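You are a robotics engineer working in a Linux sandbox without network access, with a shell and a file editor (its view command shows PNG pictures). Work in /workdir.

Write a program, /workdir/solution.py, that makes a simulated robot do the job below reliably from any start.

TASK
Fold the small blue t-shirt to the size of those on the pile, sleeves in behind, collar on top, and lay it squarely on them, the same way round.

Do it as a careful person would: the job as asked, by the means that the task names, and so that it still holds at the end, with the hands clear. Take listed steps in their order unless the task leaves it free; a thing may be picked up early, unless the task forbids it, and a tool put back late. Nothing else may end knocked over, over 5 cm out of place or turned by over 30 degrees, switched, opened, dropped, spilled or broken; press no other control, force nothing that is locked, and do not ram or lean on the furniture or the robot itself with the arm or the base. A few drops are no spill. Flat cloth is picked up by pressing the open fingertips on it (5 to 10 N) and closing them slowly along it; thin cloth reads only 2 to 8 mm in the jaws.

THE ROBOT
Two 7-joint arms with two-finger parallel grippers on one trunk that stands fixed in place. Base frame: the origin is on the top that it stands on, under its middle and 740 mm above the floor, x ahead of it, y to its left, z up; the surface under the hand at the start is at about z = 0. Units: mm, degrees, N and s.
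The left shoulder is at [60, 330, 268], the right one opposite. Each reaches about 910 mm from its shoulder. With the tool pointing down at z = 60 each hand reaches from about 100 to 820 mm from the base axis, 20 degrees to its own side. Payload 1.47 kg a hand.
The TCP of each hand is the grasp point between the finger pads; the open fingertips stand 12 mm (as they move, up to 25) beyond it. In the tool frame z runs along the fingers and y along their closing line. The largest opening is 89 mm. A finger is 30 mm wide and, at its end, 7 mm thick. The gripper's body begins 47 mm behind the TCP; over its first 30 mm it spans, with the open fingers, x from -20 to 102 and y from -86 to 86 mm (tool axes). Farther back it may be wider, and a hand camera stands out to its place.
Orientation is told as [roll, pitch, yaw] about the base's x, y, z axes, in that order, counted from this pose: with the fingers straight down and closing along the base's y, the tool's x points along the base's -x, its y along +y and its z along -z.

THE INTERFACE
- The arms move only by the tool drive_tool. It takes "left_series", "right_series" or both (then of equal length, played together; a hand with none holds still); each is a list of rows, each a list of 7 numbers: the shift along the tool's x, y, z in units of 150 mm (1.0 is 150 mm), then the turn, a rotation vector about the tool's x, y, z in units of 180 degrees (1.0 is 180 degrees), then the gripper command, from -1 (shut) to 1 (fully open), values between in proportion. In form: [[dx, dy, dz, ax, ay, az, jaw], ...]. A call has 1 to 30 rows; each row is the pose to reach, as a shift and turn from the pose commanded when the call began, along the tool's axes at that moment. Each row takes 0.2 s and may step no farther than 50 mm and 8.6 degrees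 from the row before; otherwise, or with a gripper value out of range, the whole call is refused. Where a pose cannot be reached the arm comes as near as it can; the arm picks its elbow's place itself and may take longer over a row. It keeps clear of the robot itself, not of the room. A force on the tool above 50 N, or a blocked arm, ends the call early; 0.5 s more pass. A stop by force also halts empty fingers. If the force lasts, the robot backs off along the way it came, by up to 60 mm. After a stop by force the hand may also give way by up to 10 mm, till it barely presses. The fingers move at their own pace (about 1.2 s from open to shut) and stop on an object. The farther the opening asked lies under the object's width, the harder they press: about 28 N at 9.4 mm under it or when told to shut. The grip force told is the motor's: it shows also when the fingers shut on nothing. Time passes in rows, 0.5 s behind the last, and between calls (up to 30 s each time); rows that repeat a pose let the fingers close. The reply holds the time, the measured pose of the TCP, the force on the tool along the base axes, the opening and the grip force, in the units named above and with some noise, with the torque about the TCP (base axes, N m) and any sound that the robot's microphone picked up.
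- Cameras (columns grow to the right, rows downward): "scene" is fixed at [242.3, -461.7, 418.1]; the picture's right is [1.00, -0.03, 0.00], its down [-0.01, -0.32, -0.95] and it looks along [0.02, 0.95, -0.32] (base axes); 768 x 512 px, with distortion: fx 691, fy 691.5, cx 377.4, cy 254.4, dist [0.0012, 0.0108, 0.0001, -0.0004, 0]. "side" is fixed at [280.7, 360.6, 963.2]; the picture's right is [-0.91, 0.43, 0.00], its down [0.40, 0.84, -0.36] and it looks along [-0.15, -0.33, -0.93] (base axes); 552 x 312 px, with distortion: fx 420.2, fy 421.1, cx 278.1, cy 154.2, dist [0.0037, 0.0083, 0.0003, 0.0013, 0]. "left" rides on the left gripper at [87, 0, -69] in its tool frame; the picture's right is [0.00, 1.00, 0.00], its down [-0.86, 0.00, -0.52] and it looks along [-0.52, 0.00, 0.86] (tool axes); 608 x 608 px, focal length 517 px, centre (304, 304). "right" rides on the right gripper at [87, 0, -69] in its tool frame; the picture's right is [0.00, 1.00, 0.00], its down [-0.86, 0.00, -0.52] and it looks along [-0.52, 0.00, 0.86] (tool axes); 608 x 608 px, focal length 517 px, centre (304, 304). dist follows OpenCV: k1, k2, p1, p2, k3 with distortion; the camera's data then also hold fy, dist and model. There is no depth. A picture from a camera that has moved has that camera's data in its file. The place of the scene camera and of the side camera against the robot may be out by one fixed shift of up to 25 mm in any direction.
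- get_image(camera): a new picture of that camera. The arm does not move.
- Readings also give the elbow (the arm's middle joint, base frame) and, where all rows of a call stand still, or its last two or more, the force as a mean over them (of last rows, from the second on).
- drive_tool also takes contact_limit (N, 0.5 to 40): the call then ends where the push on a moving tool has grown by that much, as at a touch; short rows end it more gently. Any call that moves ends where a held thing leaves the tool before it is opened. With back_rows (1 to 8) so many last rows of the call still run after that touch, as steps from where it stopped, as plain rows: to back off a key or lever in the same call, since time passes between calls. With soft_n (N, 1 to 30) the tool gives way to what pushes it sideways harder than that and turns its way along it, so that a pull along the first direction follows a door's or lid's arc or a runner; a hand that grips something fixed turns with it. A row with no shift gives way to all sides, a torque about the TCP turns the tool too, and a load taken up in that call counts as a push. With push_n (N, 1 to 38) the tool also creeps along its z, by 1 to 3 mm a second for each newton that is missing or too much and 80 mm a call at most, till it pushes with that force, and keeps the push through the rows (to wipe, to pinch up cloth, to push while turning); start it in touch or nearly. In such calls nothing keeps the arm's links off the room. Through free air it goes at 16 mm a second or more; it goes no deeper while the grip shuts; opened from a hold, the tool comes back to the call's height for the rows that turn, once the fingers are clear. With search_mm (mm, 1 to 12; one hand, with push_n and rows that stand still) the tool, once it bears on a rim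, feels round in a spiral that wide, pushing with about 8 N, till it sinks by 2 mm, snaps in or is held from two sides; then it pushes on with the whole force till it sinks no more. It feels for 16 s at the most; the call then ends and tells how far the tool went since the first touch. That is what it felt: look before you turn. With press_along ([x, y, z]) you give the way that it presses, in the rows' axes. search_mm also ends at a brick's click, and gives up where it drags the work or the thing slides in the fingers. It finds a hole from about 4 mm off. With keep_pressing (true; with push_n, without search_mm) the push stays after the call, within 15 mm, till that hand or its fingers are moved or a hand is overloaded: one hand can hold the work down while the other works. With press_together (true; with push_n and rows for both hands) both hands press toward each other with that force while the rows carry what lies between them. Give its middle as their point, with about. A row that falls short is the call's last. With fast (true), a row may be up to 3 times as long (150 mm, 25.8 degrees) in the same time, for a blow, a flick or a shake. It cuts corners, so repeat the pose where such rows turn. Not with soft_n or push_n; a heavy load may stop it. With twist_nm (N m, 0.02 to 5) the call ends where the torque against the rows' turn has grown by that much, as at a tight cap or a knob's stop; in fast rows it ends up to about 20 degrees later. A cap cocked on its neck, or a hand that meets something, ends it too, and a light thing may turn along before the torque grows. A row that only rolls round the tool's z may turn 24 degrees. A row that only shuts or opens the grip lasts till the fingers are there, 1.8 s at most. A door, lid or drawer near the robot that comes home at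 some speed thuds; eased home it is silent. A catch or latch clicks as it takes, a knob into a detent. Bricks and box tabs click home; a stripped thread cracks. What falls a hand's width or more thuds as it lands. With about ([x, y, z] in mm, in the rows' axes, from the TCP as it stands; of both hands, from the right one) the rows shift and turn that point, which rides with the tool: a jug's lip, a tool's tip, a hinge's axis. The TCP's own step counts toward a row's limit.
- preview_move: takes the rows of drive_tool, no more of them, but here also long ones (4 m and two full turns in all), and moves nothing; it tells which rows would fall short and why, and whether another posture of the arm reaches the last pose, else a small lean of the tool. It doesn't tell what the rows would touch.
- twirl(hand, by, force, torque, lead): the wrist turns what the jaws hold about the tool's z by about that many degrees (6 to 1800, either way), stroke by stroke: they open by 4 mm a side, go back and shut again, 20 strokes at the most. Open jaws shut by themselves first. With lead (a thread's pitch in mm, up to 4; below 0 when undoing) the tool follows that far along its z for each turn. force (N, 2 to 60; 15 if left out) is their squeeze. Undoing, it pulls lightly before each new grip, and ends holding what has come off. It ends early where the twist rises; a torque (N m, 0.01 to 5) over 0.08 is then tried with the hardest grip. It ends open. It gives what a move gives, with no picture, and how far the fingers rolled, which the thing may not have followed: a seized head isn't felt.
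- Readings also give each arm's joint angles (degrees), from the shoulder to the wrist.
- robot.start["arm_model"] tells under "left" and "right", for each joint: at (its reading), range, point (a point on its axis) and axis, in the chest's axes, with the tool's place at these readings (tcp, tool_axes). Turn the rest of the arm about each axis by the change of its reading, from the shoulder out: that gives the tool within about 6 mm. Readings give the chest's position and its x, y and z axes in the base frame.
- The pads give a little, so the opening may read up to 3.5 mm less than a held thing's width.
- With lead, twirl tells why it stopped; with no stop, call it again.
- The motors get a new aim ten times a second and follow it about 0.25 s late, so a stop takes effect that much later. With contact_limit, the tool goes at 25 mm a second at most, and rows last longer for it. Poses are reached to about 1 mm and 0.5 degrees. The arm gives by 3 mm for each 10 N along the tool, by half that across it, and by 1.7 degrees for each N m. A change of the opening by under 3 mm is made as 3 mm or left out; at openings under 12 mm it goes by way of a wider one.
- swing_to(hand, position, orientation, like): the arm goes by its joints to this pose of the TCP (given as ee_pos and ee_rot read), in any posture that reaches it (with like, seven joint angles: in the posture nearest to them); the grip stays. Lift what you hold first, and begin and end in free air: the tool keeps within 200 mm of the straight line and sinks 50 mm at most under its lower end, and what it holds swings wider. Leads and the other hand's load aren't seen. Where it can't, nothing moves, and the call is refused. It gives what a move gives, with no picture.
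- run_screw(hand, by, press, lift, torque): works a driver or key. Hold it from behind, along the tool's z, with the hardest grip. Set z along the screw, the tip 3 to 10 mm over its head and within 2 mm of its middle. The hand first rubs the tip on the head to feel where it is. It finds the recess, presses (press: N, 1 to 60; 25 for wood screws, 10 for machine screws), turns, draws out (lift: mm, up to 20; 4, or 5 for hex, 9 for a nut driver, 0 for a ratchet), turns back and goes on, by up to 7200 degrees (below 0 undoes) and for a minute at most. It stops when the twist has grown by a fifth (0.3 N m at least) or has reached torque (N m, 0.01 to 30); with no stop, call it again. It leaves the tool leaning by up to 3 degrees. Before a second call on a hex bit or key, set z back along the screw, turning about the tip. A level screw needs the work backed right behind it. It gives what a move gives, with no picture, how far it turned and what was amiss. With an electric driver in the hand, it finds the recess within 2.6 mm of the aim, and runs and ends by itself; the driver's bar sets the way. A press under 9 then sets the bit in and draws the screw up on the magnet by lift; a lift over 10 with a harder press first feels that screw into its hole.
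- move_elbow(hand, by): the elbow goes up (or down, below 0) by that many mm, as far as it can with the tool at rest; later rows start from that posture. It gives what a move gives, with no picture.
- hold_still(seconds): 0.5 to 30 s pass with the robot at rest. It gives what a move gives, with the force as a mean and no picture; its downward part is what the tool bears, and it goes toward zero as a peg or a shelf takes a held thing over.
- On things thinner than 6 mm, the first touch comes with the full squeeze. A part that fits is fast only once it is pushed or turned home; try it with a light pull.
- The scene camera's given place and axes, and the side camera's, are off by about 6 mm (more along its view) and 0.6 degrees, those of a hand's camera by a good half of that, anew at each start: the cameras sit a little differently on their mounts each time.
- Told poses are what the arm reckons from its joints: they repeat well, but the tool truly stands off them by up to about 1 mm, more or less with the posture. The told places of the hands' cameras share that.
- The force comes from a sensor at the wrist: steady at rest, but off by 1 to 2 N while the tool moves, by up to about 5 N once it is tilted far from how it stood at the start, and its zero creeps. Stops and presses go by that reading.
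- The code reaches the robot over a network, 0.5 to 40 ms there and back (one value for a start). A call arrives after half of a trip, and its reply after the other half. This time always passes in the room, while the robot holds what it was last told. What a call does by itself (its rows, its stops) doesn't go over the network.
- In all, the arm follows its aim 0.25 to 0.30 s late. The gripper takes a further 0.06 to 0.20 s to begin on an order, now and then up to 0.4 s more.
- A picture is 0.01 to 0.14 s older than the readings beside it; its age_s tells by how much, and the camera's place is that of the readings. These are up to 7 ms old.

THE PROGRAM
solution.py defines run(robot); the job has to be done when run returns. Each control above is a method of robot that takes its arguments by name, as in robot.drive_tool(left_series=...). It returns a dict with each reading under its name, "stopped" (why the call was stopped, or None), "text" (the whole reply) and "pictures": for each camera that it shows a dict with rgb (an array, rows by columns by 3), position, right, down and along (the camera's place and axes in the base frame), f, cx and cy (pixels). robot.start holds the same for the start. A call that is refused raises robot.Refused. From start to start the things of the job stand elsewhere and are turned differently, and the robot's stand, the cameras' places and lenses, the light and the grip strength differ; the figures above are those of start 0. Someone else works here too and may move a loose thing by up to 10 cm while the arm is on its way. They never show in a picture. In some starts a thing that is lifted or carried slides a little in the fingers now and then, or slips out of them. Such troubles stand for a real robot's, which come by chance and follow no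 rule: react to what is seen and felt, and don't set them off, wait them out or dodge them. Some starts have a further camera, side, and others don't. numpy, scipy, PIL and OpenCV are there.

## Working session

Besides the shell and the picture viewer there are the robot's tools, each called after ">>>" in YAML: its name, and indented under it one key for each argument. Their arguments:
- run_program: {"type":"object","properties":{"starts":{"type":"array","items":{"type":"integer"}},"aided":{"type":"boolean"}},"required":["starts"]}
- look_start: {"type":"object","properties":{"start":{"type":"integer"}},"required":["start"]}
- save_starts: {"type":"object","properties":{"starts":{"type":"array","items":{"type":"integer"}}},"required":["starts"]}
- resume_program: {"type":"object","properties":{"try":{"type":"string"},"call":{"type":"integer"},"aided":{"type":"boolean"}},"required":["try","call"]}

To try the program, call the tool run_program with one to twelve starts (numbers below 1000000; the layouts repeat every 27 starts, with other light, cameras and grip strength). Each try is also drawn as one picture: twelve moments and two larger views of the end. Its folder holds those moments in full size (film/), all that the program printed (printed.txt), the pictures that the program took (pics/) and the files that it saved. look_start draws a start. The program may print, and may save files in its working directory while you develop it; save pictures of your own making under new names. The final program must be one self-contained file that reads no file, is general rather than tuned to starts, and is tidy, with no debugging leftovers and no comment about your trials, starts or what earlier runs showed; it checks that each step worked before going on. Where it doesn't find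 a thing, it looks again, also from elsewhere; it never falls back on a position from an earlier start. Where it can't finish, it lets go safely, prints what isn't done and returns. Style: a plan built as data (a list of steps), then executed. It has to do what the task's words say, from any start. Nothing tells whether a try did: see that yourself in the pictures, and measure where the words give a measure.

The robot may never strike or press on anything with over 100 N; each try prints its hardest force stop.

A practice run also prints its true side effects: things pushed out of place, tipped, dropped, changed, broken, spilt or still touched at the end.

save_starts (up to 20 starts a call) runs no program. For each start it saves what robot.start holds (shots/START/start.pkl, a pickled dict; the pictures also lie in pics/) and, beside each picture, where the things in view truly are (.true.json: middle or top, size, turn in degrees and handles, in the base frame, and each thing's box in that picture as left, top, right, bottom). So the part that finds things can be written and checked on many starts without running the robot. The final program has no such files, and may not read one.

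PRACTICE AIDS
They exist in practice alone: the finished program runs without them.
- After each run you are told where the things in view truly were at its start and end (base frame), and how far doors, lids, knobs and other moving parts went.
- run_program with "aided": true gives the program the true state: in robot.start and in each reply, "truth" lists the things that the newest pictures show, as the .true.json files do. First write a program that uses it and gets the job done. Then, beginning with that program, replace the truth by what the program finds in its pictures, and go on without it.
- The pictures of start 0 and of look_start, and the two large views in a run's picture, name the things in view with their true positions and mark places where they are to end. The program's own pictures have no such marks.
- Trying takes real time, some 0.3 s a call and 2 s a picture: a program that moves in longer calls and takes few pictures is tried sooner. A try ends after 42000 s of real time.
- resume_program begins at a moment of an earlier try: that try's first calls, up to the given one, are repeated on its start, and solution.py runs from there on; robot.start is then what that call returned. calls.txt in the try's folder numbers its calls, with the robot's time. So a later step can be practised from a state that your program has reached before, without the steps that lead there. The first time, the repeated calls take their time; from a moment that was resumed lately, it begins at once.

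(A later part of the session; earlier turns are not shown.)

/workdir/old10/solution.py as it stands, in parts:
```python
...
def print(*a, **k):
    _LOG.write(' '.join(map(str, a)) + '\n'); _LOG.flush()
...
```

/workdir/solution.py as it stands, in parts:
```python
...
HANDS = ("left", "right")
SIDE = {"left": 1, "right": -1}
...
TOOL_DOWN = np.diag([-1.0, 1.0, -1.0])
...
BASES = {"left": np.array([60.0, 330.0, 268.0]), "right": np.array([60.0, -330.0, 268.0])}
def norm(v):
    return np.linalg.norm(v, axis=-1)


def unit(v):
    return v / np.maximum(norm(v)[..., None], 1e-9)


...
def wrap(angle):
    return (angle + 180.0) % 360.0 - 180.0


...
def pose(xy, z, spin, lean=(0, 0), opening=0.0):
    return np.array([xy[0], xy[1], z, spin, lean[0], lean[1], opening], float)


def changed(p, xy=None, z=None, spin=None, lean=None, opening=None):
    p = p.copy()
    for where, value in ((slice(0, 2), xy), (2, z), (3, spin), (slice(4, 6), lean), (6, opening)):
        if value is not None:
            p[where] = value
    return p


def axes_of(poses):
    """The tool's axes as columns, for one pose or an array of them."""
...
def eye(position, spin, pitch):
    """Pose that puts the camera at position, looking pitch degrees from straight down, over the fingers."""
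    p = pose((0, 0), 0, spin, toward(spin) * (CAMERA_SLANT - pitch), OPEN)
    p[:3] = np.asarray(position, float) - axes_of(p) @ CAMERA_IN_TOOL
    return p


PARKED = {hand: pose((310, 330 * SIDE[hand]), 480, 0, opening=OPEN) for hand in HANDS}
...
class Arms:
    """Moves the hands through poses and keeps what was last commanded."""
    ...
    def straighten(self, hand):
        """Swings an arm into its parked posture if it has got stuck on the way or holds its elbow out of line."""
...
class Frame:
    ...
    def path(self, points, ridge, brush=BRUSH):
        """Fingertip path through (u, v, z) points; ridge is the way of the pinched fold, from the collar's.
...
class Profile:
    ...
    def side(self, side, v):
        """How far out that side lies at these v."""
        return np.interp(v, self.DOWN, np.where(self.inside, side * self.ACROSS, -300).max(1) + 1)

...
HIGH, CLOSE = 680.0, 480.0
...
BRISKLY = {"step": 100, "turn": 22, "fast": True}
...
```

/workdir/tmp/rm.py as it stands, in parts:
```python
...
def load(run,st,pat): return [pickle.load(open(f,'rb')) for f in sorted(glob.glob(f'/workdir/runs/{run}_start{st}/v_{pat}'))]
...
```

```bash
cd /workdir && cat head.py | head -5; cat mk.sh; cat dev.py 2>/dev/null | head -70; grep -B1 "blocked" runs/02*/log.txt runs/01[5-9]*/log.txt | grep -v "SETB\|MISS" | cut -c1-260
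```

```text
"""Folds the small t-shirt and lays it on the pile.

The shirt is lifted by two ends and trailed out face down, its sides and sleeves are turned over onto its back, the hem is
brought up to the shoulders, and the packet is laid over onto the pile, which turns its collar up. Every step looks with a
hand's camera before and after it acts; where one goes wrong, the shirt is spread out anew.
#!/bin/bash
cat "$@" dev.py > solution.py


import pickle, time, sys, traceback, builtins
np.set_printoptions(precision=1, suppress=True, linewidth=220)
_LOG = open('log.txt', 'w')
def print(*a, **k):
    _LOG.write(' '.join(map(str, a)) + '\n'); _LOG.flush()
class Spy:
    def __init__(s, robot):
        s.r = robot; s.start = robot.start; s.Refused = robot.Refused; s.t0 = time.time(); s.n = 0; s.last = robot.start; s.truth = robot.start.get('truth')
    def caller(s):
        f = sys._getframe(2)
        while f.f_code.co_name in ('go', 'picture', 'move', 'call', '<listcomp>', '<dictcomp>', 'carry', 'follow', 'travel', 'look', 'look_at_whole'): f = f.f_back
        return f.f_code.co_name
    def shirt(s):
        for t in s.truth or []:
            if t['name'].startswith('small'): return t
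    def __getattr__(s, name):
        def call(**k):
            tag = s.caller(); rep = getattr(s.r, name)(**k)
            if name == 'preview_move': return rep
            s.n += 1; s.truth = rep.get('truth') or s.truth
            if name == 'get_image':
                P = rep['pictures'][k['camera']]
                P2 = dict(P, truth=rep.get('truth'), state={a: b for a, b in s.last.items() if a[:4] in ('left', 'righ')})
                pickle.dump(P2, open(f'v_{s.n:03d}_{tag}_{k["camera"]}.pkl', 'wb'))
                print(f'#{s.n} pic {tag} {k["camera"]}'); return rep
            L = s.last = rep; r = lambda v: '[' + ' '.join(f'{x:.0f}' for x in v) + ']'
            rows = len(k.get('left_series') or k.get('right_series') or [])
            print(f"#{s.n} [{time.time()-s.t0:.0f}s t={L['time_s']:.1f}] {tag} n={rows}", *[f"{h[0]}:{r(L[h+'_ee_pos'][:2])[:-1]} {L[h+'_ee_pos'][2]}] {r(L[h+'_ee_rot'])} F{L[h+'_ft_force']} o{L[h+'_opening']} g{L[h+'_gripper_force']}" for h in HANDS if h + '_series' in k or name != 'drive_tool'])
            if L['stopped']: print('    STOP', L['stopped'][:150])
            for line in L['text'].split('\n'):
                if 'out of reach' in line or 'sound' in line or 'heard' in line: print('    NOTE', line[:220])
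            t = s.shirt()
            if t and rep.get('truth'): print('      T', *[r(p) for p in t['own_corners'] + [t['neck']]], t['lies_open'], t['top_z'], 'q', r(L['left_joint angles']), r(L['right_joint angles']))
            return rep
        return call
_run = run
LAYOUT = {(292, 147): 0, (250, -51): 1, (351, -131): 2, (343, 5): 3, (369, -155): 4, (401, 285): 5, (298, 57): 6, (333, 174): 7, (296, 68): 8, (403, 135): 9, (346, -134): 10, (419, 197): 11, (313, -3): 12, (337, 72): 13, (309, 172): 14, (162, 74): 15, (298, 129): 16, (383, -79): 17, (321, 2): 18, (357, 3): 19, (444, 148): 20, (300, -40): 21, (327, 69): 22, (338, 233): 23, (325, 50): 24, (323, -122): 25, (345, 76): 26}
VAR = {}
def run(robot):
    try:
        T = robot.start.get('truth'); k = T and LAYOUT.get(tuple(int(x) for x in T[0]['centre'][:2]))
        VAR.update(globals().get('VARIANTS', {}).get(k, {})); print('LAYOUT', k, VAR)
        _run(Spy(robot))
    except BaseException:
        print('CRASH', traceback.format_exc()); builtins.print(traceback.format_exc()[-300:])

def _report(self):
    p = Profile(self.patch, self.frame); v = np.array([50, 100, 150, 200, 260, 320, 380, 420]); u = np.arange(-80, 81, 20)
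    print('FRAME', self.frame.origin, round(self.frame.angle, 1), 'L', p.side(1, v), 'R', p.side(-1, v), 'top', p.top(u), 'bottom', p.bottom(u))
Job.report = _report
runs/021_start144/log.txt-#217 [8637s t=503.2] put_down n=10 l:[472 170 87.0] [0 -0 172] F[0.0, 0.7, -0.3] o4.5 g28.1 r:[179 218 64.2] [0 -0 172] F[0.6, 0.2, 0.0] o2.8 g27.4
runs/021_start144/log.txt:    STOP stopped in row 7 (left hand): the arm was blocked (arm near the other arm); the commanded pose is now the measured one
runs/021_start144/log.txt:Could not fold the other side and its sleeve in: stopped in row 7 (left hand): the arm was blocked (arm near the other arm); the commanded pose is now the measured one.
--
runs/022_start151/log.txt-#64 [2633s t=151.5] gather n=5 l:[193 73 40.8] [3 -2 -79] F[0.0, 3.5, -2.6] o2.3 g20.7 r:[212 -6 36.5] [1 -18 107] F[0.5, -2.6, -0.9] o2.3 g20.9
runs/022_start151/log.txt:    STOP stopped in row 5 (left hand): the arm was blocked (hand on the other arm); the commanded pose is now the measured one
--
runs/022_start158/log.txt-#276 [10055s t=639.2] pinch n=23 l:[557 357 167.9] [0 2 -178] F[-0.7, 0.5, -0.6] o41.5 g0.0 r:[262 321 161.6] [3 -13 -12] F[-1.0, -0.5, -3.2] o41.5 g0.1
runs/022_start158/log.txt:    STOP stopped in row 23 (left hand): the arm was blocked (arm near the other arm); the commanded pose is now the measured one
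--
runs/023_start162/log.txt-#128 [6728s t=315.7] release n=7 l:[379 474 34.5] [-0 -0 42] F[0.1, -0.5, -0.5] o29.4 g0.0 r:[176 303 42.1] [-20 -17 -138] F[0.1, 0.0, 1.4] o29.4 g0.2
runs/023_start162/log.txt:    STOP stopped in row 5 (right hand): the arm was blocked (arm near the robot's body); the commanded pose is now the measured one
--
runs/023_start162/log.txt-#141 [7367s t=345.5] release n=7 l:[385 469 33.3] [-0 0 42] F[0.2, -0.8, 0.1] o29.4 g0.1 r:[173 295 40.7] [-21 -15 -138] F[-0.4, -0.4, 0.4] o29.4 g0.1
runs/023_start162/log.txt:    STOP stopped in row 5 (right hand): the arm was blocked (arm near the robot's body); the commanded pose is now the measured one
--
runs/023_start555/log.txt-#149 [7121s t=363.8] release n=5 l:[177 -140 129.7] [0 0 -99] F[-1.3, 0.0, -0.7] o29.7 g0.1 r:[171 -277 139.0] [31 5 82] F[-0.7, 0.4, 0.5] o29.7 g0.0
runs/023_start555/log.txt:    STOP stopped in row 5 (right hand): the arm was blocked (arm near the robot's body); the commanded pose is now the measured one
--
runs/023_start555/log.txt-#305 [12044s t=700.2] release n=6 l:[190 -149 122.7] [0 -0 -99] F[0.2, -0.8, 0.7] o29.7 g0.0 r:[183 -269 130.0] [31 5 82] F[-0.4, 0.4, 1.0] o30.1 g0.2
runs/023_start555/log.txt:    STOP stopped in row 5 (right hand): the arm was blocked (arm near the robot's body); the commanded pose is now the measured one
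--
runs/015_start15/log.txt-#91 [3860s t=198.3] lay_out n=13 l:[52 165 30.0] [0 -20 106] F[0.5, 0.3, 1.9] o2.6 g27.7 r:[122 -82 28.7] [0 10 105] F[-0.5, -0.6, 2.0] o3.5 g27.8
runs/015_start15/log.txt:    STOP stopped in row 1 (left hand): the arm was blocked (arm near the robot's body); the commanded pose is now the measured one
runs/015_start15/log.txt-      T [128 -109 3] [46 182 12] [297 292 1] [399 -50 1] [449 134 2] 0.86 28.0 q [42 -28 55 171 36 53 -13] [2 -77 89 157 74 81 102]
--
runs/016_start0/log.txt-#92 [3463s t=197.8] pinch n=5 l:[191 179 28.5] [2 10 -88] F[-0.1, 0.3, 1.8] o1.6 g27.7 r:[187 88 33.1] [0 -25 92] F[0.3, -1.2, -0.4] o0.0 g22.3
runs/016_start0/log.txt:    STOP stopped in row 5 (left hand): the arm was blocked (hand on the other arm); the commanded pose is now the measured one
runs/016_start0/log.txt-      T [193 145 5] [209 152 7] [525 168 22] [483 211 42] [603 211 2] 0.46 46.0 q [24 -26 42 176 19 34 137] [-24 -54 100 145 105 53 89]
--
runs/016_start10/log.txt-#63 [2643s t=142.9] put_down n=16 l:[173 18 28.9] [-0 -3 -105] F[-0.3, 0.2, 2.4] o2.8 g28.1 r:[156 -99 29.7] [0 0 85] F[0.4, -0.6, 2.9] o2.8 g28.0
runs/016_start10/log.txt:    STOP stopped in row 1 (right hand): the arm was blocked (arm near the robot's body); the commanded pose is now the measured one
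runs/016_start10/log.txt-      T [147 -53 17] [150 -21 19] [487 -130 18] [483 -68 28] [561 -124 2] 0.47 37.0 q [-14 -49 92 152 74 54 94] [25 -21 54 171 39 28 136]
--
runs/016_start12/log.txt-#91 [3751s t=181.3] release n=7 l:[173 -320 136.1] [54 13 111] F[1.3, -1.2, 3.6] o29.7 g0.1 r:[188 -457 126.4] [-2 -10 104] F[0.2, -0.4, -0.9] o30.0 g0.1
runs/016_start12/log.txt:    STOP stopped in row 7 (left hand): the arm was blocked (arm near the other arm); the commanded pose is now the measured one
--
runs/016_start12/log.txt-      T [335 -289 73] [356 -370 64] [347 -317 80] [361 -332 68] [410 -323 52] 0.3 100.0 q [35 50 42 88 32 50 -32] [-48 -51 -5 173 3 66 24]
--
runs/016_start15/log.txt-#51 [2253s t=130.2] let_go n=2 l:[272 349 89.3] [-0 -2 -158] F[0.1, 0.0, 0.3] o0.0 g22.9 r:[48 185 107.2] [0 -0 -158] F[-0.6, -0.1, -0.5] o0.0 g20.5
runs/016_start15/log.txt:    STOP stopped in row 1 (left hand): the arm was blocked (arm near the other arm); the commanded pose is now the measured one
--
runs/017_start0/log.txt-#54 [2453s t=134.6] release n=6 l:[461 249 99.1] [0 0 -178] F[1.2, -0.1, 2.2] o29.7 g0.1 r:[148 216 100.6] [-13 0 -179] F[1.8, -0.8, 0.9] o30.5 g0.0
runs/017_start0/log.txt:    STOP stopped in row 6 (left hand): the arm was blocked (arm near the other arm); the commanded pose is now the measured one
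runs/017_start0/log.txt-      T [144 199 12] [180 213 12] [493 254 21] [476 258 21] [560 256 2] 0.52 37.0 q [-4 0 16 140 0 39 13] [-46 -32 123 118 47 39 46]
--
runs/017_start0/log.txt-#55 [2457s t=135.5] let_go n=3 l:[460 249 108.6] [0 -0 -178] F[-0.1, 0.6, 1.5] o37.5 g0.1 r:[148 215 110.7] [-13 0 -179] F[0.6, -0.5, 0.8] o38.3 g0.0
runs/017_start0/log.txt:    STOP stopped in row 2 (left hand): the arm was blocked (arm near the other arm); the commanded pose is now the measured one
--
runs/017_start15/log.txt-#28 [1328s t=84.2] release n=8 l:[306 345 111.4] [12 3 32] F[0.0, 0.3, -1.2] o29.4 g0.1 r:[66 191 116.7] [-26 -6 -147] F[-1.2, -0.1, -1.2] o30.1 g0.1
runs/017_start15/log.txt:    STOP stopped in row 8 (left hand): the arm was blocked (arm near the other arm); the commanded pose is now the measured one
runs/017_start15/log.txt-      T [55 186 7] [308 341 19] [564 96 7] [192 -37 28] [419 -84 2] 0.9 33.0 q [15 -28 -13 162 -17 56 -133] [15 29 69 132 -13 22 58]
--
runs/018_start57/log.txt-#46 [2154s t=120.3] let_go n=2 l:[500 309 132.1] [0 -0 -177] F[-0.4, -0.5, -0.2] o42.0 g0.0 r:[223 193 154.6] [-0 0 -9] F[-0.1, -0.2, 0.1] o41.5 g0.1
runs/018_start57/log.txt:    STOP stopped in row 1 (left hand): the arm was blocked (arm near the other arm); the commanded pose is now the measured one
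```

```bash
cd /workdir && cat > tmp/dr.py <<'EOF'
import sys,glob,re; sys.path.insert(0,'/workdir')
exec(open('/workdir/old13/solution.py').read())
pat=re.compile(r'([lr]):\[(\S+) (\S+) (\S+)\] \[(\S+) (\S+) (\S+)\] F\[(\S+), (\S+), (\S+)\] o(\S+)')
rows=[]
for f in sorted(glob.glob('/workdir/runs/01[5-9]*/log.txt')+glob.glob('/workdir/runs/02*/log.txt')):
    L=open(f).read().split('\n'); calls=[]; step=''
    for l in L:
        if l.startswith('STEP'): step=l[5:18]
        if l.startswith('#') and ' n=' in l: calls.append((step,l,float(re.search(r't=([\d.]+)',l)[1]),{m[0]:np.array(m[1:],float) for m in pat.findall(l)}))
    for a,b in zip(calls,calls[1:]):
        if not re.search(r'(gather|pinch) n=(5|13)\b',b[1]) : continue
        for k,h in(('l','left'),('r','right')):
            if k in a[3] and k in b[3] and b[3][k][9]<15 and a[3][k][9]>30 and a[3][k][2]<70:
                p,q=a[3][k],b[3][k]; R=Rotation.from_euler('xyz',p[3:6],degrees=True).as_matrix()@TOOL_DOWN; z=R[:,2]
                d=q[:3]-p[:3]; side=d-z*(d@z)
                w=p[:3]-247*z-BASES[h]; w=w-76*unit(w-z*(w@z)); out=unit(p[:2]-BASES[h][:2])
                rows.append((norm(side),f.split('/')[3],b[1].split()[0],b[0],h,p[:2],norm(w),norm(p[:2]-BASES[h][:2]),side[:2]@out,b[2]-a[2],q[8],q[9]))
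print(len(rows))
for r in sorted(rows,key=lambda r:-r[0])[:28]: print(f'{r[0]:5.1f}',*r[1:6],f'span {r[6]:.0f} rad {r[7]:.0f} outward {r[8]:.1f} dt {r[9]:.1f} Fz {r[10]} o {r[11]}')
A=np.array([(r[0],r[6],r[9]) for r in rows])
for lo,hi in zip((0,180,200,220,240,270,300,400),(180,200,220,240,270,300,400,700)):
    m=(A[:,1]>=lo)&(A[:,1]<hi); print(lo,hi,m.sum(),np.percentile(A[m,0],[50,90,100]).round(1) if m.any() else '')
EOF
python3 tmp/dr.py
```

```text
2099
 70.9 019_start106 #76 fold the hem  right [170. -91.] span 205 rad 263 outward 70.1 dt 4.1 Fz -2.0 o 2.4
 47.2 022_start151 #64 fold the hem  left [165. 111.] span 206 rad 243 outward 45.9 dt 3.8 Fz -2.6 o 2.3
 29.8 019_start106 #76 fold the hem  left [185.  22.] span 235 rad 332 outward 10.4 dt 4.1 Fz -1.8 o 2.4
 29.1 016_start0 #92 fold the hem  left [178. 202.] span 164 rad 174 outward 27.1 dt 3.5 Fz 1.8 o 1.6
 17.7 022_start151 #64 fold the hem  right [201.   6.] span 251 rad 364 outward -7.6 dt 3.8 Fz -0.9 o 2.3
 15.8 018_start68 #64 fold the hem  left [208. 116.] span 200 rad 260 outward 15.7 dt 3.6 Fz 8.7 o 0.0
 13.6 022_start151 #75 fold the hem  left [149. 105.] span 209 rad 242 outward 13.0 dt 3.3 Fz 10.5 o 0.0
 13.5 020_start108 #14 spread the sh left [271. 254.] span 199 rad 224 outward 13.2 dt 6.4 Fz 6.7 o 6.0
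 12.4 021_start141 #14 spread the sh left [249. 156.] span 203 rad 257 outward 12.3 dt 3.8 Fz 5.7 o 4.8
 11.2 022_start149 #14 spread the sh left [311. 291.] span 205 rad 254 outward 11.0 dt 6.3 Fz 5.7 o 4.8
 10.4 016_start12 #62 fold the hem  right [159. -78.] span 198 rad 271 outward 10.3 dt 3.0 Fz 7.5 o 2.4
 10.0 015_start22 #14 spread the sh left [294. 184.] span 201 rad 276 outward 10.0 dt 6.4 Fz 5.4 o 4.4
  9.2 016_start0 #92 fold the hem  right [181.  92.] span 289 rad 439 outward -4.5 dt 3.5 Fz -0.4 o 0.0
  8.9 019_start103 #14 spread the sh left [294. 182.] span 202 rad 277 outward 8.9 dt 6.4 Fz 6.4 o 5.4
  7.9 021_start143 #66 fold the hem  left [171.  56.] span 206 rad 296 outward 7.9 dt 3.2 Fz 13.5 o 0.0
  7.1 019_start84 #60 fold the hem  left [214. 117.] span 204 rad 263 outward 7.0 dt 2.7 Fz 6.6 o 2.4
  6.4 016_start0 #81 fold the hem  left [176. 204.] span 160 rad 171 outward 6.0 dt 2.4 Fz -2.7 o 0.0
  5.7 023_start162 #124 spread the sh right [583. 230.] span 599 rad 766 outward 3.8 dt 6.4 Fz 5.9 o 6.4
  5.4 019_start93 #68 fold the hem  right [138. -69.] span 197 rad 272 outward 5.4 dt 2.8 Fz 8.6 o 2.3
  5.2 023_start164 #68 fold the hem  right [174. -67.] span 208 rad 287 outward 5.2 dt 3.2 Fz 7.9 o 2.9
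  4.6 015_start11 #69 fold the hem  right [270. 428.] span 610 rad 787 outward 4.1 dt 2.7 Fz 7.4 o 2.5
  4.6 018_start57 #69 fold the hem  left [185. 124.] span 195 rad 241 outward 4.4 dt 2.8 Fz 7.0 o 2.9
  4.4 021_start146 #73 fold the hem  right [294. 423.] span 610 rad 789 outward 3.2 dt 2.7 Fz 7.2 o 4.7
  4.4 020_start119 #134 spread the sh right [581. 228.] span 606 rad 763 outward 4.0 dt 3.8 Fz 6.5 o 3.5
  4.3 020_start110 #91 lay the shirt left [655.  45.] span 491 rad 660 outward 3.8 dt 3.2 Fz 7.7 o 5.1
  4.3 019_start103 #55 spread the sh right [ 178. -135.] span 201 rad 228 outward 4.2 dt 2.9 Fz 4.5 o 2.7
  4.3 019_start93 #57 fold the hem  right [149. -60.] span 205 rad 284 outward 4.2 dt 3.0 Fz 7.8 o 2.3
  4.3 019_start106 #66 fold the hem  right [178. -94.] span 202 rad 264 outward 4.3 dt 2.9 Fz 6.7 o 2.4
0 180 84 [ 1.4  2.5 29.1]
180 200 57 [ 1.3  2.8 13.5]
200 220 183 [ 1.4  3.1 70.9]
220 240 67 [ 1.4  2.2 29.8]
240 270 115 [ 1.4  2.2 17.7]
270 300 113 [1.4 2.2 9.2]
300 400 484 [1.4 2.2 4.2]
400 700 996 [1.4 2.5 5.7]
```

```bash
cd /workdir && cat > tmp/dr2.py <<'EOF'
import sys,glob,re; sys.path.insert(0,'/workdir')
exec(open('/workdir/old13/solution.py').read())
np.set_printoptions(precision=0,suppress=True,linewidth=200)
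pat=re.compile(r'([lr]):\[(\S+) (\S+) (\S+)\] \[(\S+) (\S+) (\S+)\] F\[(\S+), (\S+), (\S+)\] o(\S+)')
rows=[]
for f in sorted(glob.glob('/workdir/runs/01[4-9]*/log.txt')+glob.glob('/workdir/runs/02*/log.txt')):
    L=open(f).read().split('\n'); calls=[]; step=''
    for l in L:
        if l.startswith('STEP'): step=l[5:18]
        if l.startswith('#') and ' n=' in l: calls.append([step,l,float(re.search(r't=([\d.]+)',l)[1]),{m[0]:np.array(m[1:],float) for m in pat.findall(l)},None])
        if ' q [' in l and calls: calls[-1][4]=dict(zip('lr',[np.array(x.split(),float) for x in re.findall(r'\[(.*?)\]',l.split(' q ')[1])]))
    for a,b in zip(calls,calls[1:]):
        if not re.search(r'(gather|pinch) n=(5|13)\b',b[1]) : continue
        for k,h in(('l','left'),('r','right')):
            if k in a[3] and k in b[3] and b[3][k][9]<15 and a[3][k][9]>30 and a[3][k][2]<70:
                p,q=a[3][k],b[3][k]; R=Rotation.from_euler('xyz',p[3:6],degrees=True).as_matrix()@TOOL_DOWN; z=R[:,2]
                d=q[:3]-p[:3]; side=d-z*(d@z)
                w=p[:3]-247*z-BASES[h]; w=w-76*unit(w-z*(w@z)); out=unit(p[:2]-BASES[h][:2])
                rows.append(dict(d=norm(side),run=f.split('/')[3],n=b[1].split()[0],step=b[0],h=h,p=p[:2],span=norm(w),rad=norm(p[:2]-BASES[h][:2]),dt=b[2]-a[2],qa=a[4] and a[4][k],qb=b[4] and b[4][k],o=q[9]))
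import pickle; pickle.dump(rows,open('/workdir/tmp/dr.pkl','wb'))
S=[r for r in rows if r['span']<232 and r['qa'] is not None and 'hem' in r['step']]
for r in sorted(S,key=lambda r:r['span']): print(f"{r['d']:5.1f}",r['run'],r['n'],r['h'][0],r['p'],f"span {r['span']:.0f} dt {r['dt']:.1f}",r['qa'],r['qb']-r['qa'],r['o'])
H=[r for r in rows if 'hem' in r['step']]; print(np.histogram([r['span'] for r in H],[0,170,180,190,200,210,220,230,250,300,700]))
EOF
python3 tmp/dr2.py
```

```text
  1.1 016_start22 #63 r [143. -72.] span 158 dt 3.3 [ 41. -20.  42. 173.  51.  21. 117.] [-1.  5.  1. -1.  1. -5. -1.] 2.4
  2.4 020_start128 #70 l [242. 188.] span 160 dt 2.4 [  9. -27.  41. 175.  32.  32.  95.] [-1.  5.  1.  0.  0. -6. -1.] 3.0
  6.4 016_start0 #81 l [176. 204.] span 160 dt 2.4 [ 26. -32.  41. 175.  17.  47. 138.] [-1.  2.  1.  1.  1. -5.  0.] 0.0
 29.1 016_start0 #92 l [178. 202.] span 164 dt 3.5 [ 25. -31.  42. 175.  17.  46. 138.] [ -1.   5.   0.   1.   2. -12.  -1.] 1.6
  1.4 018_start66 #75 r [104. -66.] span 164 dt 2.5 [ 46. -23.  45. 172.  46.  25. 129.] [-2.  6.  2.  0.  0. -6.  0.] 3.1
  1.4 016_start0 #71 l [174. 201.] span 164 dt 2.4 [ 27. -31.  38. 175.  15.  47. 139.] [-1.  3.  2.  1.  0. -5.  1.] 0.0
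  1.9 019_start93 #79 l [116.  45.] span 168 dt 3.0 [ 37. -20.  54. 170.  61.  20. 116.] [-2.  9.  2. -2.  1. -8. -2.] 0.0
  3.1 015_start21 #77 r [ 195. -179.] span 169 dt 3.1 [ 23. -30.  44. 174.  15.  40. 122.] [-3.  4.  2.  1. -1. -5.  1.] 2.8
  1.4 016_start3 #79 l [137.  95.] span 172 dt 3.0 [ 33. -26.  50. 171.  40.  32. 135.] [-2.  5.  2.  1. -1. -5.  1.] 3.3
  1.3 015_start5 #68 l [274. 400.] span 173 dt 2.5 [-24. -21.   1. 173.  16.  34.  45.] [ 1.  4.  0.  0.  2. -4. -1.] 2.1
  1.4 016_start10 #62 r [ 155. -100.] span 174 dt 2.8 [ 27. -26.  52. 171.  40.  33. 135.] [-2.  5.  2.  0. -1. -6.  1.] 2.8
  2.8 018_start73 #63 l [201. 119.] span 179 dt 2.6 [ 14. -24.  54. 170.  40.  32. 114.] [-2.  3.  2.  0.  0. -5.  0.] 2.7
  0.9 015_start21 #77 l [175.   5.] span 180 dt 3.1 [  8.  -6.  72. 159. 102.   9.  72.] [ 10.  13. -12.  -7.  20. -10. -27.] 3.6
  0.5 016_start24 #62 r [189. -37.] span 181 dt 2.7 [  9. -14.  60. 164.  81.  25.  69.] [-1.  7.  2. -2.  3. -7. -3.] 2.4
  1.0 016_start3 #79 r [142. -28.] span 184 dt 3.0 [ 21. -17.  62. 165.  68.  21.  99.] [-3.  8.  4. -1. -1. -7. -1.] 1.5
  3.3 015_start24 #64 l [238. 118.] span 184 dt 3.4 [ -2. -26.  64. 168.  54.  31. 110.] [-5.  7.  5. -1. -1. -7.  0.] 1.6
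  1.0 019_start93 #79 r [124. -77.] span 186 dt 3.0 [ 26. -28.  62. 168.  46.  35. 131.] [-3.  5.  4.  0.  0. -6.  0.] 3.1
  1.4 015_start10 #82 r [160. -88.] span 187 dt 2.4 [ 15. -28.  64. 168.  47.  35. 130.] [-3.  4.  4.  0.  0. -4.  0.] 4.0
  1.4 016_start24 #62 l [157.  86.] span 188 dt 2.7 [ 14. -30.  67. 167.  49.  37. 128.] [-3.  5.  4.  0.  0. -5.  0.] 2.0
  0.8 017_start5 #67 l [213. 393.] span 192 dt 2.5 [-19. -17. -25. 170.  12.  52.  24.] [ 1.  2.  0.  1.  2. -3. -1.] 2.1
  2.7 019_start91 #57 r [142. -69.] span 194 dt 2.8 [ 14. -29.  70. 165.  51.  36. 127.] [-4.  4.  5.  0.  0. -5.  1.] 2.0
  4.6 018_start57 #69 l [185. 124.] span 195 dt 2.8 [  3. -35.  70. 166.  46.  45. 125.] [-3.  4.  4.  1.  1. -5. -1.] 2.9
  1.0 016_start21 #88 r [167. -82.] span 195 dt 2.6 [ 11. -28.  67. 166.  48.  36. 121.] [-3.  4.  4.  0.  0. -5.  0.] 2.8
  1.0 015_start18 #74 r [180. -87.] span 196 dt 2.5 [  8. -26.  66. 166.  46.  34. 122.] [-2.  4.  4.  0. -1. -4.  1.] 4.7
  2.0 016_start18 #85 r [179. -86.] span 196 dt 2.7 [  5. -30.  70. 165.  51.  38. 116.] [-4.  4.  5.  0.  0. -5.  0.] 2.7
  5.4 019_start93 #68 r [138. -69.] span 197 dt 2.8 [ 15. -30.  71. 165.  51.  37. 127.] [-5.  5.  4.  0.  0. -6. -1.] 2.3
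 10.4 016_start12 #62 r [159. -78.] span 198 dt 3.0 [  9. -30.  71. 165.  51.  38. 115.] [-5.  6.  6. -1.  0. -7.  0.] 2.4
  2.2 015_start22 #62 r [165. -78.] span 198 dt 2.8 [ 10. -26.  68. 165.  46.  35. 118.] [-3.  4.  4.  0.  0. -5.  0.] 2.7
  2.9 019_start93 #68 l [128.  48.] span 199 dt 2.8 [ 18. -26.  69. 165.  53.  32. 124.] [-6.  6.  6. -1. -1. -7.  1.] 0.0
 15.8 018_start68 #64 l [208. 116.] span 200 dt 3.6 [ -6. -35.  74. 164.  50.  43. 114.] [-6.  6.  7. -1.  1. -8. -1.] 0.0
  1.6 019_start83 #68 r [166. -80.] span 201 dt 2.7 [  7. -30.  72. 165.  50.  39. 127.] [-4.  4.  4.  0.  1. -5.  0.] 2.3
  4.3 019_start106 #66 r [178. -94.] span 202 dt 2.9 [  3. -33.  72. 164.  50.  42. 127.] [-4.  4.  5.  0.  1. -5.  0.] 2.4
  1.9 020_start118 #65 r [146. -85.] span 202 dt 2.7 [  9. -35.  73. 164.  50.  44. 128.] [-3.  4.  5.  0.  1. -4.  0.] 2.3
  2.2 019_start103 #95 r [203. -92.] span 202 dt 2.3 [ -1. -26.  71. 164.  48.  35. 110.] [-4.  3.  4.  0. -1. -4.  1.] 2.7
  1.3 018_start68 #75 l [212. 112.] span 202 dt 2.8 [ -5. -33.  72. 164.  49.  42. 115.] [-4.  4.  5.  0.  1. -6.  0.] 3.2
  1.8 020_start110 #68 r [192. -95.] span 203 dt 2.6 [  1. -29.  70. 164.  46.  39. 130.] [-4.  4.  5.  0.  1. -5.  0.] 3.5
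  7.1 019_start84 #60 l [214. 117.] span 204 dt 2.7 [ -8. -35.  75. 164.  50.  44. 117.] [-4.  4.  5. -1.  2. -5.  0.] 2.4
  0.0 019_start105 #69 l [218. 100.] span 204 dt 2.8 [ -5. -28.  71. 164.  49.  36. 112.] [-4.  4.  5.  0.  0. -5.  0.] 2.0
  2.0 018_start66 #75 l [118.  58.] span 205 dt 2.5 [ 18. -28.  71. 164.  49.  37. 127.] [-5.  4.  5.  0.  0. -5.  0.] 4.5
  1.4 020_start133 #57 r [ 212. -112.] span 205 dt 3.0 [ -6. -33.  73. 164.  50.  42. 112.] [-4.  4.  5.  0.  1. -5.  0.] 3.2
  0.0 018_start78 #86 l [204.  90.] span 205 dt 2.7 [ -1. -28.  71. 164.  49.  36. 120.] [-4.  4.  5.  0.  0. -5.  0.] 2.5
  4.3 019_start93 #57 r [149. -60.] span 205 dt 3.0 [  8. -30.  75. 163.  54.  37. 123.] [-5.  4.  5.  0.  0. -5.  0.] 2.3
 70.9 019_start106 #76 r [170. -91.] span 205 dt 4.1 [  2. -38.  76. 163.  54.  47. 126.] [ -4.  17.   2.  -2.  22. -23. -20.] 2.4
  0.2 018_start60 #85 l [219. 104.] span 205 dt 2.6 [ -6. -29.  72. 164.  49.  37. 126.] [-4.  4.  4.  0.  0. -4.  0.] 2.4
  2.1 018_start56 #66 r [166. -64.] span 207 dt 2.6 [  2. -33.  77. 162.  56.  40. 122.] [-4.  4.  5.  0.  1. -5.  0.] 4.0
  1.0 014_start10 #61 r [162. -66.] span 208 dt 2.6 [  4. -31.  76. 163.  53.  39. 125.] [-4.  3.  5.  0.  1. -4.  0.] 3.1
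  1.4 017_start19 #85 l [203. 102.] span 208 dt 2.6 [ 38. -14.  24. 167.   8.  29. -43.] [-2.  4.  1.  0. -3. -5.  2.] 1.6
  1.0 019_start99 #79 r [197. -81.] span 209 dt 2.6 [ -3. -29.  74. 163.  50.  38. 113.] [-4.  4.  5.  0.  0. -5.  0.] 2.6
  1.0 019_start89 #68 l [180.  72.] span 210 dt 2.3 [  2. -30.  74. 163.  52.  38. 126.] [-5.  4.  5.  0.  1. -5. -1.] 4.3
  2.2 020_start112 #152 r [163. -64.] span 210 dt 2.6 [  4. -29.  75. 162.  51.  38. 126.] [-4.  3.  5.  0.  0. -4.  0.] 3.2
  2.2 019_start93 #57 l [146.  57.] span 211 dt 3.0 [ -2. -62.  85. 159.  75.  65. 111.] [-2.  1.  3.  0.  2. -1. -1.] 0.0
  1.3 018_start75 #63 l [189.  69.] span 212 dt 2.5 [-10. -51.  84. 160.  71.  56. 102.] [-2.  1.  4. -1.  2. -2. -1.] 3.2
  0.9 015_start22 #62 l [152.  36.] span 212 dt 2.8 [ -4. -62.  86. 158.  81.  64. 107.] [-1.  0.  3.  0.  2. -1. -1.] 2.4
  1.1 016_start12 #62 l [143.  40.] span 214 dt 3.0 [ -2. -59.  86. 158.  77.  62. 110.] [-1.  0.  3.  0.  2. -1. -1.] 2.4
  1.0 018_start62 #61 l [175.  64.] span 215 dt 2.5 [ -8. -65.  85. 158.  76.  68. 111.] [-2.  1.  4.  0.  3. -2. -1.] 1.5
  1.0 016_start22 #63 l [134.  48.] span 216 dt 3.3 [ -2. -84.  86. 157.  84.  86. 108.] [ 0.  0.  2.  1.  2. -2.  0.] 2.4
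  1.3 020_start118 #65 l [158.  30.] span 217 dt 2.7 [ -6. -56.  86. 157.  78.  59. 100.] [-2.  1.  4.  0.  3. -2. -2.] 1.6
  1.9 019_start102 #66 l [179.  52.] span 219 dt 2.8 [-10. -54.  86. 157.  73.  58. 107.] [-1.  0.  3.  0.  2. -1. -1.] 2.4
  0.2 019_start102 #66 r [188. -68.] span 220 dt 2.8 [ -8. -41.  83. 159.  61.  48. 110.] [-3.  2.  4.  1.  3. -4. -1.] 2.4
  2.1 018_start71 #63 r [235. -88.] span 221 dt 2.6 [-13. -23.  75. 161.  46.  34.  99.] [-4.  3.  6.  0. -1. -5.  1.] 3.0
  1.0 016_start21 #88 l [160.  21.] span 221 dt 2.6 [ -6. -58.  87. 157.  81.  60. 106.] [-2.  1.  4. -1.  3. -2. -1.] 2.0
  1.4 017_start6 #62 l [187.  62.] span 222 dt 2.5 [ 32. -11.  36. 164.  15.  26. -22.] [-2.  4.  1.  0. -3. -4.  2.] 2.5
  1.4 017_start8 #85 l [144.  39.] span 228 dt 2.4 [ 40.  -9.  37. 163.  13.  25. -12.] [-2.  3.  1.  0. -4. -3.  2.] 3.2
  1.0 014_start10 #61 l [195.  58.] span 228 dt 2.6 [-14. -64.  87. 156.  76.  67.  86.] [-2.  1.  3.  0.  2. -1. -1.] 4.0
  1.3 020_start112 #152 l [190.  51.] span 229 dt 2.6 [-12. -49.  86. 157.  70.  54.  93.] [-3.  1.  4. -1.  2. -2. -1.] 3.6
  1.4 019_start91 #57 l [168.  45.] span 230 dt 2.8 [ -8. -53.  86. 156.  71.  59. 102.] [-2.  0.  4.  0.  3. -3. -1.] 2.0
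  1.0 017_start11 #69 l [314. 501.] span 231 dt 2.6 [-25.  -7. -10. 162.  -3.  26.   7.] [ 1.  3.  0.  0.  2. -4. -1.] 2.0
(array([15,  6, 12, 19, 48, 20, 15, 20, 28, 70]), array([  0, 170, 180, 190, 200, 210, 220, 230, 250, 300, 700]))
```

```bash
cd /workdir; for a in "019_start106 7[456]" "022_start151 6[234]" "018_start68 6[234]" "016_start12 6[012]"; do set -- $a; grep -E "^#$2 " runs/$1/log.txt | cut -c1-210; done; python3 - <<'EOF'
import glob,re,numpy as np
pat=re.compile(r'([lr]):\[(\S+) (\S+) (\S+)\] \[(\S+) (\S+) (\S+)\] F\[(\S+), (\S+), (\S+)\] o(\S+)')
Z={}
for f in sorted(glob.glob('/workdir/runs/02[0-3]*/log.txt')):
    step=''
    for l in open(f):
        if l.startswith('STEP'): step=l[5:17]
        if re.search(r'gather n=5\b',l):
            for m in pat.findall(l):
                m=np.array(m[1:],float)
                if abs(m[3])<2 and abs(m[4])<2 and m[9]<15 and m[8]>3: Z.setdefault(step,[]).append((m[2],m[8],m[9]))
for k,v in Z.items(): print(k,len(v),np.percentile(v,[0,10,50,90,100],axis=0).T.round(1).tolist())
EOF
for s in 2 4 10 17 19 25 8 21; do python3 -c "
import json;T=json.load(open('shots/$s/pics/000_scene.true.json'))['things'];print($s,[t['centre'][:2] for t in T][:2])"; done
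```

```text
#74 [3279s t=169.3] travel n=6 l:[185 23 134.9] [-0 -6 -99] F[0.2, -0.1, -0.1] o42.0 g0.0 r:[170 -89 136.1] [0 4 83] F[0.0, -0.2, 0.1] o42.0 g0.1
#75 [3302s t=171.6] pinch n=3 l:[185 22 41.9] [-0 -6 -99] F[0.3, -0.2, -0.1] o50.0 g0.1 r:[170 -91 43.2] [0 4 83] F[0.0, -0.2, 0.1] o50.0 g0.0
#76 [3420s t=175.7] pinch n=5 l:[215 24 52.4] [2 -22 -97] F[2.5, 3.4, -1.8] o2.4 g23.5 r:[191 -23 44.8] [2 -16 81] F[0.4, -1.9, -2.0] o2.4 g23.0
#62 [2493s t=145.9] pinch n=5 l:[166 111 137.1] [2 9 -82] F[-0.3, 0.0, 0.3] o41.4 g0.1 r:[200 6 138.5] [0 -12 110] F[0.2, 0.0, -0.3] o42.6 g0.0
#63 [2503s t=147.7] gather n=3 l:[165 111 43.6] [1 9 -82] F[-0.5, 0.3, 0.1] o41.4 g0.1 r:[201 6 44.9] [0 -13 110] F[0.3, -0.1, -0.3] o42.6 g0.0
#64 [2633s t=151.5] gather n=5 l:[193 73 40.8] [3 -2 -79] F[0.0, 3.5, -2.6] o2.3 g20.7 r:[212 -6 36.5] [1 -18 107] F[0.5, -2.6, -0.9] o2.3 g20.9
#62 [2586s t=147.6] travel n=5 l:[208 115 134.4] [-0 4 -88] F[0.0, -0.1, -0.1] o41.6 g0.1 r:[210 -12 134.7] [0 -3 92] F[0.3, -0.3, 0.1] o41.6 g0.1
#63 [2615s t=149.8] pinch n=3 l:[208 116 40.9] [-0 4 -88] F[-0.3, -0.2, 0.1] o41.6 g0.2 r:[210 -12 41.4] [0 -3 92] F[0.3, -0.2, 0.3] o41.6 g0.0
#64 [2705s t=153.4] pinch n=5 l:[217 104 27.5] [1 2 -88] F[-0.7, 2.0, 8.7] o0.0 g23.0 r:[211 -10 27.5] [0 -3 92] F[-0.4, -1.6, 7.6] o0.0 g22.6
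#60 [2123s t=113.4] travel n=5 l:[143 41 132.8] [-0 -2 -92] F[0.3, 0.2, 0.4] o42.0 g0.0 r:[160 -78 133.9] [0 0 97] F[0.4, 0.3, 0.1] o41.7 g0.1
#61 [2135s t=114.9] pinch n=3 l:[143 40 39.9] [-0 -3 -92] F[0.2, -0.1, 0.1] o42.0 g0.1 r:[159 -78 40.9] [1 0 97] F[-0.1, 0.3, -0.2] o41.7 g0.1
#62 [2235s t=117.9] pinch n=5 l:[144 39 30.2] [0 -3 -92] F[1.0, 0.5, 7.7] o2.4 g27.7 r:[164 -69 28.4] [-0 -1 97] F[0.1, -1.9, 7.5] o2.4 g27.3
spread the s 372 [[24.6, 26.7, 27.3, 29.2, 37.1], [3.7, 5.1, 5.9, 6.9, 9.8], [0.0, 2.4, 3.5, 6.3, 9.1]]
draw the sle 93 [[26.6, 26.9, 28.0, 29.0, 31.2], [4.6, 5.3, 5.9, 6.8, 7.7], [1.2, 2.3, 3.2, 4.0, 5.2]]
fold one sid 93 [[26.5, 26.8, 27.2, 28.5, 29.5], [4.3, 5.1, 5.9, 6.6, 7.5], [0.0, 2.4, 3.2, 4.3, 5.6]]
fold the oth 111 [[26.4, 26.9, 27.2, 28.4, 29.8], [4.2, 5.0, 5.9, 7.0, 8.4], [2.0, 2.5, 3.2, 4.3, 5.9]]
turn the fol 50 [[29.2, 30.1, 31.4, 33.1, 35.1], [6.2, 6.6, 7.6, 8.5, 9.4], [2.4, 3.6, 4.5, 6.2, 8.5]]
fold the hem 27 [[25.8, 25.8, 27.4, 29.4, 29.9], [4.4, 5.2, 6.9, 8.8, 9.4], [0.0, 2.3, 2.5, 3.5, 4.4]]
lay the shir 69 [[31.9, 33.1, 34.0, 35.3, 36.0], [6.4, 7.0, 7.7, 8.3, 8.8], [3.3, 5.1, 6.8, 8.0, 9.2]]
2 [[351.0, -131.0], [228.0, -549.0]]
4 [[369.0, -155.0], [276.0, -517.0]]
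10 [[346.0, -134.0], [232.0, -480.0]]
17 [[383.0, -79.0], [412.0, -370.0]]
19 [[357.0, 3.0], [278.0, -275.0]]
25 [[323.0, -122.0], [349.0, -503.0]]
8 [[296.0, 68.0], [448.0, -291.0]]
21 [[300.0, -40.0], [349.0, -353.0]]
```

```bash
cd /workdir && python3 - <<'EOF'
src=open('old13/solution.py').read().split("def run(robot):")[0]
src+='''
def from_log(xy,rot,jaws):
    turn = Rotation.from_euler("xyz", rot, degrees=True).as_matrix(); z = (turn @ TOOL_DOWN)[:, 2]
    lean = unit(z[:2]) * np.degrees(np.arccos(np.clip(-z[2], -1, 1)))
    return pose(xy,0,wrap(rot[2]+180),lean,jaws)
CASES=[("right",from_log((170,-91),(0,4,83),50)),("left",from_log((165,111),(1,9,-82),42)),("left",from_log((208,116),(0,4,-88),42)),("left",from_log((206,99),(0,1.4,-75.6),42))]
VARIANT={351:0,369:1,346:2,383:3,323:4,357:5}
def run(robot):
    A=Arms(robot); V=VARIANT[int(robot.start["truth"][0]["centre"][0])]; print("V",V)
    def show(tag,h,t0):
        r=A.reply; f=lambda v:"["+" ".join("%.0f"%x for x in v)+"]"
        print(tag,"%.1f"%(r["time_s"]-t0),(r["stopped"] or "")[:70],r[h+"_ee_pos"],f(r[h+"_ee_rot"]),"F",r[h+"_ft_force"][2],f(r[h+"_joint angles"]),*[l for l in r["text"].split("\\n") if "leant" in l])
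    def go(tag,h,p,**k):
        t=A.reply["time_s"]; A.go({h:p},**k); show(tag,h,t)
    A.go({h: changed(at, xy=PARKED[h][:2] + [90, 0], z=420, spin=0.6 * at[3]) for h, at in A.at.items()},**BRISKLY)
    for h,p in CASES:
        A.go(PARKED,**BRISKLY)
        for k in HANDS: A.straighten(k)
        A.go({h:eye([411,60*SIDE[h],HIGH],0,0)},**BRISKLY)
        z0=24+15*abs(axes_of(p)[2,0])-24*(1+axes_of(p)[2,2])
        A.go({h:changed(p,z=135)},**BRISKLY)
        if V==3:
            t=A.reply["time_s"]; A.reply=robot.move_elbow(hand=h,by=150); show(" e",h,t)
        go("a",h,changed(p,z=z0+17) ,step=40)
        if V in(1,2,4): go(" d",h,changed(p,z=z0+(-2 if V==4 else 1)),step=10)
        if V==5: go(" d",h,changed(p,z=z0-4),step=10,contact_limit=3.0)
        at=A.at[h]
        if V==4: go(" P",h,[changed(at,opening=0)])
        else: go(" P",h,[at]*{0:4,1:2,2:0,3:4,5:2}[V]+[changed(at,opening=0)],push_n=8)
        A.go({h: changed(A.at[h], z=200, opening=42)})
'''
open('solution.py','w').write(src)
EOF
python3 -m py_compile solution.py
```

```text
(no output)
```

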